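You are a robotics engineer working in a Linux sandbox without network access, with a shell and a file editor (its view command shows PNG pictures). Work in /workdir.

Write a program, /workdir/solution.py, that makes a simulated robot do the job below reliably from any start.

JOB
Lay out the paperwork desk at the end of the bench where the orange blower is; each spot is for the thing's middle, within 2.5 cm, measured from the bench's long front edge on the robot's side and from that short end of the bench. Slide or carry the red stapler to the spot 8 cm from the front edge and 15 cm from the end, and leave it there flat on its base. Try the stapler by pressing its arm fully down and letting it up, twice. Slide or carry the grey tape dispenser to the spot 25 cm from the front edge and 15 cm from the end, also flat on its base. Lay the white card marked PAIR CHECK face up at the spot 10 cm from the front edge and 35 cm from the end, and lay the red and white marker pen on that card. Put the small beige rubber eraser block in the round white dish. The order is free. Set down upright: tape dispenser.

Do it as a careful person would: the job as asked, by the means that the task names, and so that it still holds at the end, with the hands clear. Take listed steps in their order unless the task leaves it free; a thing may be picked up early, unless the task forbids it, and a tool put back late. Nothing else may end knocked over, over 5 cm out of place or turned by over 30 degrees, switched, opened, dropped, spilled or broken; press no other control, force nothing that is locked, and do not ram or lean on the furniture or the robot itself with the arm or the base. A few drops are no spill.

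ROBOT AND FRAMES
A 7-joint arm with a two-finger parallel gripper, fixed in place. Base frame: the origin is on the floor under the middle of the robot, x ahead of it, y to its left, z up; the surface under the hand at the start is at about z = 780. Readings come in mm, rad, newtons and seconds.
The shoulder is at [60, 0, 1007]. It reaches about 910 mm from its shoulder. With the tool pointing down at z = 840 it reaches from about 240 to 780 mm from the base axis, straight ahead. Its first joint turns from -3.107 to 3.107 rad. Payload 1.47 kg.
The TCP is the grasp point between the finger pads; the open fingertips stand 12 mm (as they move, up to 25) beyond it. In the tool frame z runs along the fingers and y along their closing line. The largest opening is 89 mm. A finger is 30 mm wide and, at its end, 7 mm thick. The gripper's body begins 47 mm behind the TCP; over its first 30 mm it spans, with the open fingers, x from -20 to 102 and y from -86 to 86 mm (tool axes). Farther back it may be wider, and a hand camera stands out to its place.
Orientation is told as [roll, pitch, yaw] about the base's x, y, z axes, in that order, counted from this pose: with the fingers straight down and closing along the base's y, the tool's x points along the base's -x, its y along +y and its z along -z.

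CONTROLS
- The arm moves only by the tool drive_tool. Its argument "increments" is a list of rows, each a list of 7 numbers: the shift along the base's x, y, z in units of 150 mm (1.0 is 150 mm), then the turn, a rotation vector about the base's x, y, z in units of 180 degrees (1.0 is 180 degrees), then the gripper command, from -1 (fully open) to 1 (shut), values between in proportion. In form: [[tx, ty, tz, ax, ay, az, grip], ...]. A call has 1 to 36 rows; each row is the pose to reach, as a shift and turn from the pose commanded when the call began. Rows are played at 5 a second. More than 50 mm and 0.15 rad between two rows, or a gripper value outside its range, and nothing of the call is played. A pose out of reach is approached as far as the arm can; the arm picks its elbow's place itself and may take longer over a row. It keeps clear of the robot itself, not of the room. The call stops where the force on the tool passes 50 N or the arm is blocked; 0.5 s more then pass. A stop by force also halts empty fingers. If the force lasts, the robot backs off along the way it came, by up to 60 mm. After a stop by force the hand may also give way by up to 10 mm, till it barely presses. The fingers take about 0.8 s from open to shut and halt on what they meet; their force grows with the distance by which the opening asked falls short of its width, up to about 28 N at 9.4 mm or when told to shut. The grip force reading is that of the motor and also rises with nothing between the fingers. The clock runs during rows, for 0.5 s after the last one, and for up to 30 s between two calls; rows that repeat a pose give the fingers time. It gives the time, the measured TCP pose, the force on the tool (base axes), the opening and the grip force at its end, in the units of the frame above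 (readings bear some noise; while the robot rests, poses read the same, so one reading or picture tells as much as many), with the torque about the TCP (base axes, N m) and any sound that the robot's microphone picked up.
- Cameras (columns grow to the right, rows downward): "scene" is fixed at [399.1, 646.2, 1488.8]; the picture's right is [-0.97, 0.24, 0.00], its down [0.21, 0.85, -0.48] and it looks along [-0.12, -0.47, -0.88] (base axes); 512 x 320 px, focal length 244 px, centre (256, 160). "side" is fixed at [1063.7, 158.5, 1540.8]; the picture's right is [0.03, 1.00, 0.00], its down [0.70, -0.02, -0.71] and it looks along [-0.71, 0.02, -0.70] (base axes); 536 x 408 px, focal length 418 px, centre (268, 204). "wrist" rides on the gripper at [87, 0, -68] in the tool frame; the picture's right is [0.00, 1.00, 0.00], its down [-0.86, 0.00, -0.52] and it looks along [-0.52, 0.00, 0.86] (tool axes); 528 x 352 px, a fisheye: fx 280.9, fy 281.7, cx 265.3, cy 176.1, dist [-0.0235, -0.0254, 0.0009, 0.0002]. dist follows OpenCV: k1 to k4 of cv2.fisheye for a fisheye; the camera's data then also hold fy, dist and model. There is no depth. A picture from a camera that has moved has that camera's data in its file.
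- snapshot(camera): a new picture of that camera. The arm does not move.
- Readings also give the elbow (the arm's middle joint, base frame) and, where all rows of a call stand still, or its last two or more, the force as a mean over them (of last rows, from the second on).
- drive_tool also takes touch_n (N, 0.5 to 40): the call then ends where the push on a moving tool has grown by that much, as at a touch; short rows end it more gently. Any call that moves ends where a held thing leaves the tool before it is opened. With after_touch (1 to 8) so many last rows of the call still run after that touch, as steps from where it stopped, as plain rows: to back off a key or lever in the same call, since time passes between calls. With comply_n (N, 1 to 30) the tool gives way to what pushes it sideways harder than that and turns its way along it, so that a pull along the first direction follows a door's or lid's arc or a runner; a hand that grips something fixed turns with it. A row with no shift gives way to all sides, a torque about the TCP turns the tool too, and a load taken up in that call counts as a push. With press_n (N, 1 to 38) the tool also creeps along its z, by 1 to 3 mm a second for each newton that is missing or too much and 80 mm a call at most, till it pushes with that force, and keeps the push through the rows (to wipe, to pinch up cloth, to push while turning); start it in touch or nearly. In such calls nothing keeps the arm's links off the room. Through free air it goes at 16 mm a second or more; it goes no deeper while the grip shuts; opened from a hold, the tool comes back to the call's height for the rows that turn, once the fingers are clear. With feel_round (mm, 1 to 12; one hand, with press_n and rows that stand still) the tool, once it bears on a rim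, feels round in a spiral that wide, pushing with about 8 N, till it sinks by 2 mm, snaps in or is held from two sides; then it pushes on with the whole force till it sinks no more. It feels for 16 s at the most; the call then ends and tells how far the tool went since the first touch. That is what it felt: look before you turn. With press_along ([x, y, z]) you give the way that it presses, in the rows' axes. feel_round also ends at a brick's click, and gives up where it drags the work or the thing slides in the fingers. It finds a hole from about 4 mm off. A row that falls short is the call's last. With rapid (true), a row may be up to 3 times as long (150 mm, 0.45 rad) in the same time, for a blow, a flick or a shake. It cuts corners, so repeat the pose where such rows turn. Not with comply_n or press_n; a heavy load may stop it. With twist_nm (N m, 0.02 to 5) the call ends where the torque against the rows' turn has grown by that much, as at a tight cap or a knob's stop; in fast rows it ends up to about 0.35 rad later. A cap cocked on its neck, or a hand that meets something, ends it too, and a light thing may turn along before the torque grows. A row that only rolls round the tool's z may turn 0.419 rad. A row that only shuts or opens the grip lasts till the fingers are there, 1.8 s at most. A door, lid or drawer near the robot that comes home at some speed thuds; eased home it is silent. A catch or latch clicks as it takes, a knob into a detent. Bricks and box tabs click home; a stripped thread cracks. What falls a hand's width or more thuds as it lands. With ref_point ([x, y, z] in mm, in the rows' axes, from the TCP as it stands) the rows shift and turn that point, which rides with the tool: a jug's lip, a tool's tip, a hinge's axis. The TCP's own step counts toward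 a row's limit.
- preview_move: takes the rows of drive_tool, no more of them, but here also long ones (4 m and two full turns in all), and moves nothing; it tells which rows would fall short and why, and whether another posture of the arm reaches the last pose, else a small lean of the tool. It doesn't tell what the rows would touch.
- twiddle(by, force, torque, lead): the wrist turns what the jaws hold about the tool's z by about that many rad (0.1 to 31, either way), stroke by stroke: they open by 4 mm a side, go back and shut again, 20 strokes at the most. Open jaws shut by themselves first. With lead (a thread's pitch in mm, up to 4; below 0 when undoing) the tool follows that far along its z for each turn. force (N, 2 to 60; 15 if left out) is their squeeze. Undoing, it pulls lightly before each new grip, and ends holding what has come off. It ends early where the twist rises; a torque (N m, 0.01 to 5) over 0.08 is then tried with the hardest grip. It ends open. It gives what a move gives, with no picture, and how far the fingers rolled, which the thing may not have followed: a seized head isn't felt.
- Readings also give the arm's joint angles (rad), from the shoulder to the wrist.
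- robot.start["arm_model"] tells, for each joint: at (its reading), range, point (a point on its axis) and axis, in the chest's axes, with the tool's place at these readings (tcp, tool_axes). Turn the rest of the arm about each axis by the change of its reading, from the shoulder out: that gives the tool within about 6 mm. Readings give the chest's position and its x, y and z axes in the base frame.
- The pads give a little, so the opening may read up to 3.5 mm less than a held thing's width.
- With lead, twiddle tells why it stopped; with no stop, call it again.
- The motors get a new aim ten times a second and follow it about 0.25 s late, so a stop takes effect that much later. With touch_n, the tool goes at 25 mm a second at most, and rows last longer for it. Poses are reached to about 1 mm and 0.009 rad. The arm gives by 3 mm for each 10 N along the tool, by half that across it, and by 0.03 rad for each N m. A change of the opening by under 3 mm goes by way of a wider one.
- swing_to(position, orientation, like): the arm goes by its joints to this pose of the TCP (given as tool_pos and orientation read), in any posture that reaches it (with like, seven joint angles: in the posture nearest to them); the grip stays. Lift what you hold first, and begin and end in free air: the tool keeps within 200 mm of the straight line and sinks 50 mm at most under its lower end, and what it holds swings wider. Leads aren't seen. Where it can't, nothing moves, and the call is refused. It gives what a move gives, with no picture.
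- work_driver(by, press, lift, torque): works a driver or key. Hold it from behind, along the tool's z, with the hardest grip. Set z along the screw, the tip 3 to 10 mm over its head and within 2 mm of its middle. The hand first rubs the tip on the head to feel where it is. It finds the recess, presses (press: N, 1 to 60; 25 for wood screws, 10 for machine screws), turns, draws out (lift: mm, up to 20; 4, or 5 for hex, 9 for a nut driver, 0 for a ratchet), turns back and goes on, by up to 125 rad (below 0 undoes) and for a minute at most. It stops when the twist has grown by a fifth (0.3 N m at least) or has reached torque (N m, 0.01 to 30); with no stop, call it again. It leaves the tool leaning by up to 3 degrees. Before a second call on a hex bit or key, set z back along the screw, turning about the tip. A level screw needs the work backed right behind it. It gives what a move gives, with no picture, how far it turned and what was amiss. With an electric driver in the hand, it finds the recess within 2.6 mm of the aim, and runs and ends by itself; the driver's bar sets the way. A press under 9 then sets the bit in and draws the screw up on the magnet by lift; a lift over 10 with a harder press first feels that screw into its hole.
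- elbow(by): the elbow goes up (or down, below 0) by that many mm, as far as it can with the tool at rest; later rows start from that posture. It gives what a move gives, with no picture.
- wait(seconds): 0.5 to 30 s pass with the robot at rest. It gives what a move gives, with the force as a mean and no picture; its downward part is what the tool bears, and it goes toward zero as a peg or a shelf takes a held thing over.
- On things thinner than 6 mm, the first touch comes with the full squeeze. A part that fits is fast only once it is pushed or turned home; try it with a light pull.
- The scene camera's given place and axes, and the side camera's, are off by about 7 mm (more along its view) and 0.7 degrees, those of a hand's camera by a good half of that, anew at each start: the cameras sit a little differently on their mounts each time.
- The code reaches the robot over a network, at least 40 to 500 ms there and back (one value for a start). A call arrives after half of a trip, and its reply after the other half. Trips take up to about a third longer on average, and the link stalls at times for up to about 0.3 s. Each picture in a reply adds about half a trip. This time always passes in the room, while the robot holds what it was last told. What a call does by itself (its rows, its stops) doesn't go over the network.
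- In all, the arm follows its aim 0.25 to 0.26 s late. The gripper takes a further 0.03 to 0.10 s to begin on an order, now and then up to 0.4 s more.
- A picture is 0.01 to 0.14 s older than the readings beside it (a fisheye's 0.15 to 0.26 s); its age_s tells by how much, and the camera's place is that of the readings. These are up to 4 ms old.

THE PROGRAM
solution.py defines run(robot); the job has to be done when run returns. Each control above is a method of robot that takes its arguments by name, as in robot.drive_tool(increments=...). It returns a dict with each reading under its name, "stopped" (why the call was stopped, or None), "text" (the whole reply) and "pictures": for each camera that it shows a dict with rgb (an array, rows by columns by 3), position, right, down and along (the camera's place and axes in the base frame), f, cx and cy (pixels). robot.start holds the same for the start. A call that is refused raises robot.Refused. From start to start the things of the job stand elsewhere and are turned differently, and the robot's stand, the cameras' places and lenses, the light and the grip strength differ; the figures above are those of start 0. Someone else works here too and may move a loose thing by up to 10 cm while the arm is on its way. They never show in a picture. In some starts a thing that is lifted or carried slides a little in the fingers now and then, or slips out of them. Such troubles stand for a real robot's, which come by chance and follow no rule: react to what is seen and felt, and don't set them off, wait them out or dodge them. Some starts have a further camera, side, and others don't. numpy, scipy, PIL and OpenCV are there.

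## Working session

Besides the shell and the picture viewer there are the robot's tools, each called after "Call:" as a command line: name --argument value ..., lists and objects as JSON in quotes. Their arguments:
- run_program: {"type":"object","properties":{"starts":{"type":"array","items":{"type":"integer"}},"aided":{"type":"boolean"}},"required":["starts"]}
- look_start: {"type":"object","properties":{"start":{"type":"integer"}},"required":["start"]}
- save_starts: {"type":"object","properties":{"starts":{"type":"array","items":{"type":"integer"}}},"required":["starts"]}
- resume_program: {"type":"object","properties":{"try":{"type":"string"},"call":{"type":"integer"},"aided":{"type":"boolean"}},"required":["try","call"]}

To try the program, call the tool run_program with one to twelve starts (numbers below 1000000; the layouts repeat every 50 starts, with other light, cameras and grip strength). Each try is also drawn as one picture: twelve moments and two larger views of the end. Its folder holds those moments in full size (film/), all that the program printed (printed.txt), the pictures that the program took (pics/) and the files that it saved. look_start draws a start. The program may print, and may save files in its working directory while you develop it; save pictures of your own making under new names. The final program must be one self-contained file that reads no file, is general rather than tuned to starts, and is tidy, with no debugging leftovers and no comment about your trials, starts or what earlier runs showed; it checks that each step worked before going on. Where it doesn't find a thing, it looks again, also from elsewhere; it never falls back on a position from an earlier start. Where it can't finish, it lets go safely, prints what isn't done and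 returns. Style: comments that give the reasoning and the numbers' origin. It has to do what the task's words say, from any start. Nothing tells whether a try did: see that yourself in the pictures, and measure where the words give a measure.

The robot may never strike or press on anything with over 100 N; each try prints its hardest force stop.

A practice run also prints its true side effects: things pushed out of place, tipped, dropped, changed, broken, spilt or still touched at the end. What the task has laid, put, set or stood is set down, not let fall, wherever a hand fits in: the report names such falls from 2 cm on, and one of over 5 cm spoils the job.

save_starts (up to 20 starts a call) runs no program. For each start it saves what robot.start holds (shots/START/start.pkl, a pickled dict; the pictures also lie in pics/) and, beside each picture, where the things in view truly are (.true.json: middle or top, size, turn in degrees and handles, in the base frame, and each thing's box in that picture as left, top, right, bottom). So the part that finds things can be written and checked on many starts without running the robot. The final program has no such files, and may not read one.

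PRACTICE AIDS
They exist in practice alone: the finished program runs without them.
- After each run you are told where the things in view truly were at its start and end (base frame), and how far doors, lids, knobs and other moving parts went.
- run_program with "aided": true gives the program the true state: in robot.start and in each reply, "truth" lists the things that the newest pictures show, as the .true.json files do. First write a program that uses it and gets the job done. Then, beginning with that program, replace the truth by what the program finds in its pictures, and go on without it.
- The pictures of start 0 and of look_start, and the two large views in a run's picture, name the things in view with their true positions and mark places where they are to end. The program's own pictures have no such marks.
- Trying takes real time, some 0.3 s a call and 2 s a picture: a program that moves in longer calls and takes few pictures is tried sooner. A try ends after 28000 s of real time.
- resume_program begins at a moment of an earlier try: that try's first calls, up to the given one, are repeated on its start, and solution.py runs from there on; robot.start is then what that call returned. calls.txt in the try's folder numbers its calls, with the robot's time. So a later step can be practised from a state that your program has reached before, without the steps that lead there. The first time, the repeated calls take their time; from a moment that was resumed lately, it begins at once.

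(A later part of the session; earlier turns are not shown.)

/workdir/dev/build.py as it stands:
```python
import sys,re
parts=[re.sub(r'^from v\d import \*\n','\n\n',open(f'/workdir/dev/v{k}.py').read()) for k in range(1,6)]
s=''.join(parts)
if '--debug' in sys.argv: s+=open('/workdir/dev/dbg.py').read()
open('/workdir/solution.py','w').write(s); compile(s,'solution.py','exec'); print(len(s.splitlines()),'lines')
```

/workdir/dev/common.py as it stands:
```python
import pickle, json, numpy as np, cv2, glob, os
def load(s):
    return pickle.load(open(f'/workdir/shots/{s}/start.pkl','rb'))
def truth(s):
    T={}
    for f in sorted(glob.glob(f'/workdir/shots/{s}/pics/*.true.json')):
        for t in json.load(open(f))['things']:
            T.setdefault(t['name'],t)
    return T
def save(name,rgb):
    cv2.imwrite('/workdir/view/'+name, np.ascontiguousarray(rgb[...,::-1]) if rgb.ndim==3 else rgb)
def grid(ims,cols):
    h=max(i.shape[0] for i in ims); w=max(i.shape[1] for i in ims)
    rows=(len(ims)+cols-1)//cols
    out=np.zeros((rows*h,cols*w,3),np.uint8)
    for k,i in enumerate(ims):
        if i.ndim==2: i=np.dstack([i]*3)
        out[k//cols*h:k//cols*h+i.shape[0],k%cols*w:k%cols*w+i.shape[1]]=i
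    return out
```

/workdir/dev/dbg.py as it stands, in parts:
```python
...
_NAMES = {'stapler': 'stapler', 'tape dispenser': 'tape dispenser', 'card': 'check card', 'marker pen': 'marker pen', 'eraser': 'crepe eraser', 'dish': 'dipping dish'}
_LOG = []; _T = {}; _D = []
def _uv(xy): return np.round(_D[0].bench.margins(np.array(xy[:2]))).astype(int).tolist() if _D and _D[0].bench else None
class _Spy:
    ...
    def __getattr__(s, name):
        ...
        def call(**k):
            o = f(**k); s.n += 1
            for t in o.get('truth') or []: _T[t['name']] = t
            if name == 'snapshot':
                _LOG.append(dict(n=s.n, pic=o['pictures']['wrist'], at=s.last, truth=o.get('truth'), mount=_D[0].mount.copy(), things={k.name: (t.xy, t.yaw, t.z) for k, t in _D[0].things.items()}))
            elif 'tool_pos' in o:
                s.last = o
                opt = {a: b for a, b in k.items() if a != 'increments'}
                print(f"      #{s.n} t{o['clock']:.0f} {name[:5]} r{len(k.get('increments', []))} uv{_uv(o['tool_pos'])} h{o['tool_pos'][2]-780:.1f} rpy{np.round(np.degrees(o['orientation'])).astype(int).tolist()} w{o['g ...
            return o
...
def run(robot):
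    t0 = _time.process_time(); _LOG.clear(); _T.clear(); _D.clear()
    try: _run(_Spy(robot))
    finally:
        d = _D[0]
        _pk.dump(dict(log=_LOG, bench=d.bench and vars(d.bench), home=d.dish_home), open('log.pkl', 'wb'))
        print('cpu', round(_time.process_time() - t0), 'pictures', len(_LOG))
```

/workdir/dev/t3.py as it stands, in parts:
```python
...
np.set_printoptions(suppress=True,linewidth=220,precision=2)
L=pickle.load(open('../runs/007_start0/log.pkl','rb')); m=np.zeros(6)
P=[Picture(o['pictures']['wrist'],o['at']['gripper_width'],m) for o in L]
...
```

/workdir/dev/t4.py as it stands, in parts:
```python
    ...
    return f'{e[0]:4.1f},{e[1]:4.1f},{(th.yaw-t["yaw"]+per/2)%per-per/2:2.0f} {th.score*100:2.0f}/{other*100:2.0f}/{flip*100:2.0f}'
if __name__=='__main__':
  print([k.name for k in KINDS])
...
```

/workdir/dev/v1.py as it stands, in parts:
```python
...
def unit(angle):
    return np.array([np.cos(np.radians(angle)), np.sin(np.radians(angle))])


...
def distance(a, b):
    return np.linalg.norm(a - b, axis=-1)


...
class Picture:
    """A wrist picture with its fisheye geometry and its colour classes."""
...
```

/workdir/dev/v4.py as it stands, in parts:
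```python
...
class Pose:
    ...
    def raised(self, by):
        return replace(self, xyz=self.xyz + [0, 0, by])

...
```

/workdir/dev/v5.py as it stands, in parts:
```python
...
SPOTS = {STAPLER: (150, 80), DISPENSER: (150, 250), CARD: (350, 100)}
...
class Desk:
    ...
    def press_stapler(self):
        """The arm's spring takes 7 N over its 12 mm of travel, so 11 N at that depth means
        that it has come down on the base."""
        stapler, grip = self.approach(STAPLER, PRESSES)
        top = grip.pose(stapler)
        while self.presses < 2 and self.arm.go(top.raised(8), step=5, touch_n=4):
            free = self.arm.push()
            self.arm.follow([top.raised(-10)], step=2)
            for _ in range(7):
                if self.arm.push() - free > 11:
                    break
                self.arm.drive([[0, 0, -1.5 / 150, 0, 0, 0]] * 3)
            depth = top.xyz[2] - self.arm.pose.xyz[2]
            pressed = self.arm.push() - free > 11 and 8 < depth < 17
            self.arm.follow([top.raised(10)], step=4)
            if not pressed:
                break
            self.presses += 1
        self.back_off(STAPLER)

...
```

View /workdir/runs/009_start0/film.png

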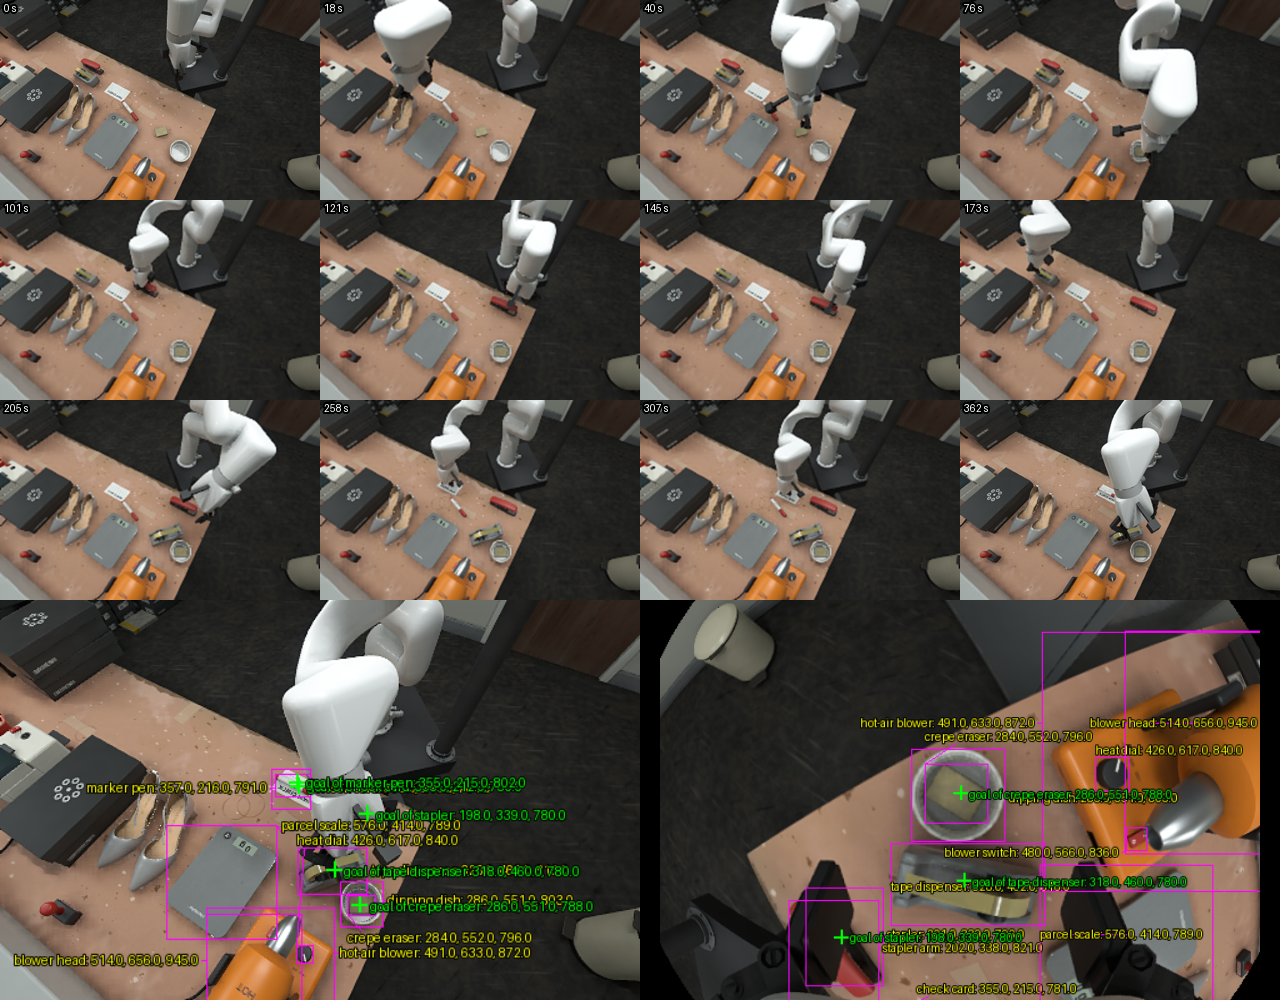

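```bash
cd /workdir; grep -v "fit\[" runs/009_start0/printed.txt | cut -c1-175 | sed 's/stopped in row \([0-9]*\): the force on the tool changed.*/TOUCH\1/' | head -135
```

```text
      #1 t1 drive r3 uvNone h258.5 rpy[0, 0, 0] w88.6 F[-0.05, 0.41, 0.02] j3 -0.0   
      #2 t4 swing r0 uvNone h297.9 rpy[0, 30, -115] w88.6 F[-1.1, 0.3, -0.8] j3 0.6   
      #3 t6 drive r3 uvNone h296.9 rpy[0, 30, -115] w88.6 F[0.08, 0.12, 0.24] j3 0.6   
      #5 t8 drive r10 uvNone h298.0 rpy[0, 30, -150] w88.6 F[0.15, -0.42, -0.23] j3 0.4   
      #7 t11 drive r10 uvNone h297.8 rpy[0, 30, 175] w88.6 F[0.03, -0.28, -0.06] j3 0.1   
      #9 t14 drive r9 uv[676, 237] h268.1 rpy[0, 30, -170] w88.6 F[1.26, 0.38, 0.14] j3 0.3   
      #11 t18 drive r14 uv[413, 291] h281.0 rpy[0, 15, 136] w88.6 F[-0.26, -0.02, 0.07] j3 0.4   
      #13 t23 drive r21 uv[170, 318] h318.1 rpy[0, 30, -135] w88.6 F[-0.28, 0.06, 0.78] j3 0.6   
      #15 t29 drive r21 uv[194, 120] h267.3 rpy[0, 10, -45] w88.6 F[0.06, -0.09, -0.14] j3 0.4   
about to put the eraser in the dish
      #17 t40 drive r30 uv[184, 252] h240.4 rpy[0, 0, -179] w88.6 F[0.03, -0.21, -0.24] j3 0.7   
      #19 t42 drive r3 uv[184, 252] h240.5 rpy[0, 0, -179] w55.8 F[-0.33, -0.11, 0.2] j3 0.7   
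      #20 t44 drive r3 uv[184, 252] h240.5 rpy[0, 0, -179] w55.8 F[-0.03, -0.08, -0.09] j3 0.7   
   approach ('eraser', {'x': 0.0, 'tips': 3.0, 'width': 40.0, 'opening': 56.0, 'cost': 0.0, 'turn': -180.0, 'tilt': 0.0, 'firm': 1.0}, 'clear', 14.3)
      #21 t52 drive r36 uv[184, 252] h71.6 rpy[0, 0, -179] w55.8 F[0.2, 0.02, 0.32] j3 0.7 {'touch_n': 4}  
      #22 t55 drive r11 uv[184, 252] h27.9 rpy[0, 0, -180] w55.8 F[-0.19, 0.02, -0.08] j3 0.6 {'touch_n': 4}  
      #23 t56 drive r3 uv[184, 252] h28.1 rpy[0, 0, -180] w40.0 F[-0.03, 0.01, 0.0] j3 0.6   
      #24 t61 drive r19 uv[66, 291] h85.1 rpy[0, 0, 165] w40.0 F[0.04, 0.02, -0.28] j3 0.6   
      #25 t62 drive r3 uv[64, 290] h86.6 rpy[0, 0, 165] w40.0 F[0.03, -0.21, -0.24] j3 0.6   
    NOT FOUND[8] dish
      #27 t70 drive r36 uv[64, 290] h36.3 rpy[0, 0, 165] w40.0 F[0.11, -0.65, 0.08] j3 0.5 {'touch_n': 2} TOUCH36
      #28 t72 drive r3 uv[64, 290] h36.2 rpy[0, 0, 165] w47.5 F[-0.05, -0.26, 0.09] j3 0.5   
      #29 t75 drive r11 uv[64, 290] h240.3 rpy[0, 0, 165] w48.2 F[-0.34, -0.3, 0.43] j3 0.6   
      #30 t76 drive r3 uv[64, 290] h240.2 rpy[0, 0, 165] w88.9 F[0.23, -0.07, -0.05] j3 0.6   
about to stand the stapler on its spot
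   arrange ([150, 80], -45, 'dish', [64, 290], 'home', [66, 291], 'gap', 146)
      #32 t82 drive r22 uv[741, 122] h161.0 rpy[0, 0, 136] w88.9 F[-0.02, -0.4, 0.13] j3 0.1   
      #34 t85 drive r3 uv[741, 122] h160.8 rpy[0, 0, 135] w49.9 F[0.0, -0.27, 0.18] j3 0.1   
      #35 t86 drive r3 uv[739, 121] h160.0 rpy[0, 0, 135] w49.9 F[0.16, -0.29, -0.16] j3 0.1   
   approach ('stapler', {'x': 0.0, 'tips': 22.0, 'width': 36.0, 'opening': 50.0, 'cost': 4.0, 'turn': -540.0, 'tilt': 0.0, 'firm': 1.0}, 'clear', 11.8)
      #36 t92 drive r25 uv[737, 120] h47.1 rpy[0, 0, 135] w49.9 F[0.12, 0.11, -0.19] j3 0.1 {'touch_n': 4}  
      #37 t93 drive r3 uv[737, 120] h47.4 rpy[0, 0, 134] w35.1 F[0.51, -0.12, -0.07] j3 0.1   
      #38 t101 drive r36 uv[375, 93] h58.8 rpy[0, 0, 135] w35.1 F[0.09, -0.07, -2.27] j3 0.4   
      #39 t106 drive r21 uv[150, 81] h59.3 rpy[0, 0, 135] w35.1 F[-0.05, 0.07, -2.26] j3 0.7   
      #40 t108 drive r3 uv[150, 80] h58.6 rpy[0, 0, 135] w35.1 F[0.08, 0.03, -2.32] j3 0.7   
      #41 t110 drive r14 uv[150, 80] h47.7 rpy[0, 0, 135] w35.1 F[0.1, -1.4, -1.3] j3 0.7 {'touch_n': 4.1} TOUCH11
      #42 t112 drive r3 uv[150, 80] h46.6 rpy[0, 0, 135] w43.6 F[0.11, -0.25, 0.02] j3 0.7   
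      #43 t114 drive r7 uv[149, 79] h160.3 rpy[0, 0, 135] w43.6 F[-0.18, -0.05, 0.5] j3 0.6   
      #44 t116 drive r3 uv[149, 79] h160.3 rpy[0, 0, 135] w88.8 F[0.01, 0.0, 0.03] j3 0.6   
about to press the stapler twice
      #46 t121 drive r22 uv[109, 80] h160.4 rpy[0, 0, -135] w88.8 F[-0.43, 0.22, 0.19] j3 0.5   
      #48 t124 drive r3 uv[109, 80] h160.4 rpy[0, 0, -135] w0.3 F[0.06, 0.05, -0.07] j3 0.5   
      #49 t125 drive r3 uv[113, 77] h160.4 rpy[0, 0, -134] w0.3 F[0.02, -0.39, -0.12] j3 0.5   
   approach ('stapler', {'x': -41.0, 'tips': 57.0, 'width': 0.0, 'opening': 0.0, 'cost': 0.0, 'turn': -450.0, 'tilt': 0.0, 'firm': 1.0}, 'clear', 82.8)
      #50 t129 drive r17 uv[113, 77] h89.9 rpy[0, 0, -134] w0.3 F[-0.27, 0.2, -0.26] j3 0.5 {'touch_n': 4}  
      #51 t132 drive r11 uv[113, 78] h74.2 rpy[0, 0, -135] w0.3 F[-2.01, 1.3, 3.7] j3 0.5   
      #52 t134 drive r3 uv[112, 78] h72.9 rpy[0, 0, -135] w0.3 F[-1.35, 1.46, 3.98] j3 0.5   
      #53 t135 drive r3 uv[112, 78] h71.9 rpy[0, 0, -135] w0.3 F[-1.28, 1.56, 3.69] j3 0.5   
      #54 t136 drive r3 uv[112, 78] h70.2 rpy[0, 0, -135] w0.3 F[-2.96, 1.15, 4.22] j3 0.5   
      #55 t138 drive r3 uv[112, 78] h68.6 rpy[0, 0, -135] w0.3 F[-3.31, 1.1, 5.11] j3 0.5   thud
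      #56 t139 drive r3 uv[112, 78] h67.9 rpy[0, 0, -135] w0.3 F[-3.07, 2.43, 6.94] j3 0.5   
      #57 t140 drive r3 uv[112, 78] h67.9 rpy[0, 0, -135] w0.3 F[-3.0, 1.54, 8.27] j3 0.5   
      #58 t141 drive r3 uv[112, 78] h67.8 rpy[0, 0, -135] w0.3 F[-3.73, -0.15, 13.02] j3 0.5   
      #59 t144 drive r9 uv[115, 76] h86.3 rpy[0, -1, -135] w0.3 F[0.22, -0.19, 0.01] j3 0.5   
      #60 t145 drive r3 uv[113, 77] h90.2 rpy[0, 0, -135] w0.3 F[0.1, -0.13, 0.07] j3 0.5 {'touch_n': 4}  
      #61 t148 drive r12 uv[112, 78] h73.7 rpy[0, 0, -134] w0.3 F[-1.93, 2.05, 3.82] j3 0.5   
      #62 t150 drive r3 uv[112, 78] h72.1 rpy[0, 0, -134] w0.3 F[-2.21, 1.76, 3.96] j3 0.5   
      #63 t151 drive r3 uv[112, 78] h70.9 rpy[0, 0, -134] w0.3 F[-2.25, 2.08, 4.52] j3 0.5   
      #64 t152 drive r3 uv[112, 78] h69.7 rpy[0, 0, -134] w0.3 F[-1.11, 1.58, 4.46] j3 0.5   
      #65 t153 drive r3 uv[112, 78] h68.2 rpy[0, 0, -134] w0.3 F[-2.78, 1.83, 5.33] j3 0.5   thud
      #66 t155 drive r3 uv[112, 78] h67.8 rpy[0, 0, -134] w0.3 F[-3.18, -0.08, 9.21] j3 0.5   
      #67 t156 drive r3 uv[112, 78] h67.8 rpy[0, 0, -134] w0.3 F[-3.52, -1.14, 11.45] j3 0.5   
      #68 t158 drive r9 uv[114, 76] h86.5 rpy[0, 0, -135] w0.3 F[-0.14, -0.5, 0.25] j3 0.5   
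      #69 t160 drive r5 uv[114, 76] h161.8 rpy[0, 0, -135] w0.3 F[-0.05, -0.59, 0.39] j3 0.5   
      #70 t162 drive r3 uv[114, 76] h161.7 rpy[0, 0, -135] w88.7 F[0.13, -0.18, 0.05] j3 0.5   
about to stand the tape dispenser on its spot
   arrange ([150, 250], 5, 'dish', [64, 290], 'home', [66, 291], 'gap', 17)
      #72 t170 drive r32 uv[655, 200] h161.7 rpy[0, 24, 136] w88.7 F[0.38, -0.37, 0.08] j3 0.1   
      #74 t172 drive r3 uv[655, 200] h161.7 rpy[0, 24, 136] w71.8 F[-0.15, 0.03, 0.08] j3 0.1   
      #75 t174 drive r3 uv[650, 201] h162.4 rpy[0, 24, 135] w71.8 F[-0.08, 0.01, 0.18] j3 0.2   
   approach ('tape dispenser', {'x': 0.0, 'tips': 20.0, 'width': 58.0, 'opening': 72.0, 'cost': 5.0, 'turn': -360.0, 'tilt': 24.0, 'firm': 1.0}, 'clear', 12.3)
      #76 t180 drive r28 uv[700, 199] h46.0 rpy[0, 24, 135] w71.8 F[-0.13, -0.03, -0.32] j3 0.1 {'touch_n': 4}  
      #77 t182 drive r3 uv[700, 199] h46.5 rpy[0, 24, 135] w57.9 F[-0.05, 0.91, 1.31] j3 0.1   
      #78 t190 drive r36 uv[258, 189] h57.8 rpy[0, 24, 135] w57.9 F[-0.05, 0.26, -6.24] j3 0.4   
      #79 t195 drive r21 uv[148, 247] h57.7 rpy[0, 24, -175] w57.9 F[-0.04, 0.05, -6.21] j3 0.5   
      #80 t196 drive r3 uv[147, 247] h58.7 rpy[0, 24, -175] w57.9 F[0.37, 0.26, -6.21] j3 0.5   
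      #81 t199 drive r14 uv[147, 246] h46.5 rpy[0, 24, -175] w57.9 F[-1.2, -0.8, -4.5] j3 0.5 {'touch_n': 8.1} TOUCH12
      #82 t201 drive r3 uv[147, 247] h46.5 rpy[0, 24, -175] w65.4 F[-0.34, -0.02, -0.67] j3 0.5   
      #83 t204 drive r11 uv[93, 180] h240.0 rpy[0, 24, -175] w65.4 F[-0.04, -0.1, 0.31] j3 0.6   
      #84 t206 drive r3 uv[93, 180] h240.0 rpy[0, 24, -175] w88.9 F[-0.21, 0.04, 0.1] j3 0.6   
about to lay the card on its spot
      #86 t213 drive r29 uv[416, 224] h163.0 rpy[0, 15, -66] w88.9 F[-0.02, 0.07, 0.18] j3 -0.3   
      #88 t215 drive r3 uv[416, 224] h163.1 rpy[0, 15, -66] w33.6 F[0.07, 0.1, -0.13] j3 -0.3   
      #89 t217 drive r3 uv[417, 225] h162.8 rpy[0, 15, -66] w33.6 F[0.03, 0.16, -0.08] j3 -0.3   
   approach ('marker pen', {'x': 0.0, 'tips': 2.5, 'width': 16.0, 'opening': 34.0, 'cost': 1.9, 'turn': -180.0, 'tilt': 15.0, 'firm': 1.0}, 'clear', 4.5)
      #90 t224 drive r30 uv[385, 235] h31.1 rpy[0, 15, -65] w33.6 F[0.26, 0.12, -0.05] j3 -0.2 {'touch_n': 4}  
      #91 t225 drive r3 uv[385, 235] h31.3 rpy[0, 15, -65] w16.6 F[-0.27, 0.11, 0.06] j3 -0.2   
   free_place ('marker pen', [356, 200])
      #92 t227 drive r7 uv[359, 199] h43.0 rpy[0, 15, -65] w16.6 F[-0.01, -0.53, 0.1] j3 -0.2   
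      #93 t229 drive r3 uv[359, 199] h42.9 rpy[0, 15, -65] w16.6 F[0.12, -0.09, -0.54] j3 -0.2   
      #94 t232 drive r14 uv[359, 199] h31.4 rpy[0, 15, -65] w16.6 F[-0.1, 0.4, 0.1] j3 -0.2 {'touch_n': 2} TOUCH10
      #95 t233 drive r3 uv[359, 199] h31.3 rpy[0, 15, -65] w23.7 F[0.36, -0.16, 0.08] j3 -0.2   
      #96 t235 drive r8 uv[392, 186] h161.8 rpy[0, 15, -65] w23.7 F[0.07, -0.33, 0.16] j3 -0.3   
      #97 t237 drive r3 uv[392, 186] h161.8 rpy[0, 15, -65] w88.4 F[0.03, -0.36, -0.22] j3 -0.3   
      #99 t240 drive r6 uv[512, 179] h163.3 rpy[0, 0, -60] w88.4 F[0.37, -0.56, -0.05] j3 -0.3   
      #101 t243 drive r3 uv[512, 179] h163.4 rpy[0, 0, -60] w0.0 F[0.05, 0.13, 0.05] j3 -0.3   
      #102 t244 drive r3 uv[511, 181] h162.4 rpy[0, 0, -60] w0.0 F[0.12, -0.21, 0.1] j3 -0.3   
   approach ('card', {'x': 0.0, 'tips': 2.0, 'width': 0.0, 'opening': 0.0, 'cost': 0.0, 'turn': -195.0, 'tilt': 0.0, 'firm': 1.0}, 'clear', 53.8)
      #103 t250 drive r28 uv[512, 180] h34.0 rpy[0, 0, -60] w0.0 F[-0.18, 0.08, -0.15] j3 -0.3 {'touch_n': 4}  
      #104 t253 drive r10 uv[512, 180] h26.7 rpy[0, 0, -60] w0.0 F[0.1, -0.2, 0.4] j3 -0.3 {'touch_n': 3} TOUCH8
      #105 t254 drive r4 uv[512, 180] h26.5 rpy[0, 0, -60] w0.0 F[-3.9, -0.8, 10.64] j3 -0.3 {'press_n': 12}  
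      #106 t258 drive r14 uv[469, 103] h26.4 rpy[1, 0, -60] w0.0 F[4.96, -2.8, 13.38] j3 -0.3 {'press_n': 12}  
      #107 t260 drive r8 uv[465, 99] h152.1 rpy[-1, 0, -60] w0.0 F[-0.45, -0.03, 0.24] j3 -0.3   
      #108 t262 drive r3 uv[465, 99] h152.7 rpy[-1, 0, -60] w88.6 F[-0.08, 0.07, -0.02] j3 -0.3   
about to lay the card on its spot
      #110 t264 drive r3 uv[465, 99] h159.5 rpy[0, 0, -60] w88.6 F[-0.11, -0.47, 0.13] j3 -0.3   
      #111 t265 drive r3 uv[471, 109] h160.4 rpy[0, 0, -60] w88.6 F[0.19, 0.35, -0.07] j3 -0.3   
      #113 t268 drive r3 uv[471, 109] h160.4 rpy[0, 0, -60] w0.0 F[0.19, -0.04, -0.25] j3 -0.3   
      #114 t269 drive r3 uv[471, 110] h160.5 rpy[0, 0, -60] w0.0 F[0.07, -0.13, 0.33] j3 -0.3   
   approach ('card', {'x': 0.0, 'tips': 2.0, 'width': 0.0, 'opening': 0.0, 'cost': 0.0, 'turn': -195.0, 'tilt': 0.0, 'firm': 1.0}, 'clear', 50.0)
      #115 t276 drive r28 uv[470, 110] h35.5 rpy[0, 0, -60] w0.0 F[0.04, 0.14, -0.04] j3 -0.3 {'touch_n': 4}  
      #116 t278 drive r11 uv[471, 110] h26.7 rpy[0, 0, -60] w0.0 F[-0.1, 1.0, 0.1] j3 -0.3 {'touch_n': 3} TOUCH8
      #117 t280 drive r4 uv[471, 110] h26.4 rpy[0, 0, -60] w0.0 F[-3.17, -2.64, 11.33] j3 -0.3 {'press_n': 12}  
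      #118 t284 drive r18 uv[353, 104] h26.5 rpy[1, 0, -60] w0.0 F[3.26, -3.47, 12.43] j3 -0.1 {'press_n': 12}  
      #119 t286 drive r8 uv[350, 101] h153.2 rpy[-1, 0, -60] w0.0 F[-0.21, -0.28, 0.34] j3 -0.1   
      #120 t288 drive r3 uv[350, 101] h153.1 rpy[-1, 0, -60] w88.7 F[0.12, -0.01, -0.03] j3 -0.1   
about to lay the card on its spot
      #122 t290 drive r3 uv[350, 101] h160.5 rpy[0, 0, -60] w88.7 F[0.35, 0.16, 0.14] j3 -0.1   
      #123 t292 drive r3 uv[361, 106] h160.4 rpy[0, 0, -59] w88.7 F[0.25, -0.13, -0.17] j3 -0.1   
      #125 t294 drive r3 uv[361, 106] h160.4 rpy[0, 0, -59] w0.2 F[0.06, 0.0, 0.0] j3 -0.1   
      #126 t296 drive r3 uv[360, 107] h160.4 rpy[0, 0, -59] w0.2 F[0.0, 0.04, -0.15] j3 -0.1   
   approach ('card', {'x': 0.0, 'tips': 2.0, 'width': 0.0, 'opening': 0.0, 'cost': 0.0, 'turn': -195.0, 'tilt': 0.0, 'firm': 1.0}, 'clear', 23.8)
      #127 t302 drive r28 uv[360, 106] h34.7 rpy[0, 0, -59] w0.2 F[-0.13, 0.43, -0.14] j3 -0.1 {'touch_n': 4}  
      #128 t304 drive r10 uv[361, 106] h26.6 rpy[0, 0, -59] w0.2 F[-1.0, -0.7, 0.0] j3 -0.1 {'touch_n': 3} TOUCH8
      #129 t306 drive r4 uv[361, 107] h26.3 rpy[0, 0, -59] w0.2 F[-3.82, -2.12, 11.49] j3 -0.1 {'press_n': 12}  
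      #130 t307 drive r4 uv[351, 103] h26.5 rpy[1, 0, -59] w0.2 F[4.0, -2.81, 11.01] j3 -0.1 {'press_n': 12}  
      #131 t310 drive r8 uv[348, 99] h153.2 rpy[-1, 0, -59] w0.2 F[-0.06, -0.08, 0.02] j3 -0.1   
      #132 t312 drive r3 uv[348, 99] h153.0 rpy[-1, 0, -59] w89.0 F[0.03, -0.1, 0.1] j3 -0.1   
about to lay the pen on the card
      #134 t314 drive r3 uv[348, 99] h160.6 rpy[0, 0, -59] w89.0 F[-0.07, -0.25, -0.06] j3 -0.1   
      #135 t315 drive r5 uv[357, 201] h162.3 rpy[0, 0, -65] w89.0 F[0.13, 0.68, -0.04] j3 -0.1   
      #137 t318 drive r3 uv[357, 201] h162.3 rpy[0, 0, -65] w34.4 F[0.26, -0.04, -0.23] j3 -0.1   
      #138 t319 drive r3 uv[356, 201] h162.6 rpy[0, 0, -65] w34.4 F[-0.21, 0.09, 0.11] j3 -0.1   
   approach ('marker pen', {'x': 0.0, 'tips': 2.5, 'width': 16.0, 'opening': 34.0, 'cost': 0.0, 'turn': -180.0, 'tilt': 0.0, 'firm': 1.0}, 'clear', 20.8)
      #139 t326 drive r29 uv[356, 201] h28.0 rpy[0, 0, -65] w34.4 F[-0.12, -0.06, -0.05] j3 -0.1 {'touch_n': 4}  
```

```bash
cd /workdir/dev; python - <<'E'
s=open('dbg.py').read()
s=s.replace("_LOG = []; _T = {}; _D = []\n","""_LOG = []; _T = {}; _D = []; _OUT = []; _T0 = {}
import builtins as _b
def print(*a): _OUT.append(' '.join(map(str, a)))
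""")
s=s.replace("_T[t['name']] = t\n","_T[t['name']] = t; _T0.setdefault(t['name'], t)\n")
s=s.replace("(o['stopped'] or '')[:70]","('TOUCH' if 'changed by as much' in (o['stopped'] or '') else 'STOP ' + o['stopped'][:110] if o['stopped'] else '')")
s=s.replace("_LOG.clear(); _T.clear(); _D.clear()","_LOG.clear(); _T.clear(); _D.clear(); _OUT.clear(); _T0.clear()")
s=s.replace("""        print('cpu', round(_time.process_time() - t0), 'pictures', len(_LOG))
""","""        open('dbg.txt', 'w').write('\\n'.join(_OUT))
        _b.print(' | '.join(l.strip().replace('about to ', '')[:26] for l in _OUT if l[0] != ' ' or 'NOT F' in l), '| STOPs', sum('STOP' in l for l in _OUT))
        if 'bench end' in _T:
            U = unit(_T['bench end']['yaw']); V = unit(_T['bench end']['yaw'] + 90); C = _T['bench end']['top'][:2] - 240 * U - 170 * V
            c = lambda n, T=_T: np.array(T[n]['centre'][:2])
            _b.print('off:', [round(float(distance(c(_NAMES[k.name]), C + u * U + v * V))) for k, (u, v) in SPOTS.items()], 'pen', round(distance(c('marker pen'), c('check card'))), 'eraser', round(distance(c('crepe eraser'), c('dipping dish'))), 'dish', round(distance(c('dipping dish'), c('dipping dish', _T0))))
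        _b.print('cpu', round(_time.process_time() - t0), 'pictures', len(_LOG))
""")
open('dbg.py','w').write(s)
s=open('v5.py').read()
s=s.replace("top.raised(-10)], step=2)\n            for _ in range(7):","top.raised(-13)], step=2)\n            for _ in range(9):").replace("and 8 < depth < 17","and 9 < depth < 19")
open('v5.py','w').write(s)
E
python build.py --debug
cat > pic.py <<'E'
import sys,pickle,glob
from common import *
from v5 import *
def runlog(name): return pickle.load(open(glob.glob(f'/workdir/runs/{name}')[0]+'/log.pkl','rb'))
def draw(o,things=None):
    p=Picture(o['pic'],o['at']['gripper_width'],o['mount']); r=o['pic']['rgb'].copy()
    return r,p
if __name__=='__main__':
    ims=[]
    for a in sys.argv[1:]:
        if '_' in a: L=runlog(a)['log']; continue
        r,p=draw(L[int(a)]); cv2.putText(r,a,(5,20),0,.6,(255,255,0)); ims.append(r)
    save('a.png',grid(ims,min(3,len(ims))))
E
python pic.py 009_start0 8 25 31
```

```text
1409 lines
```

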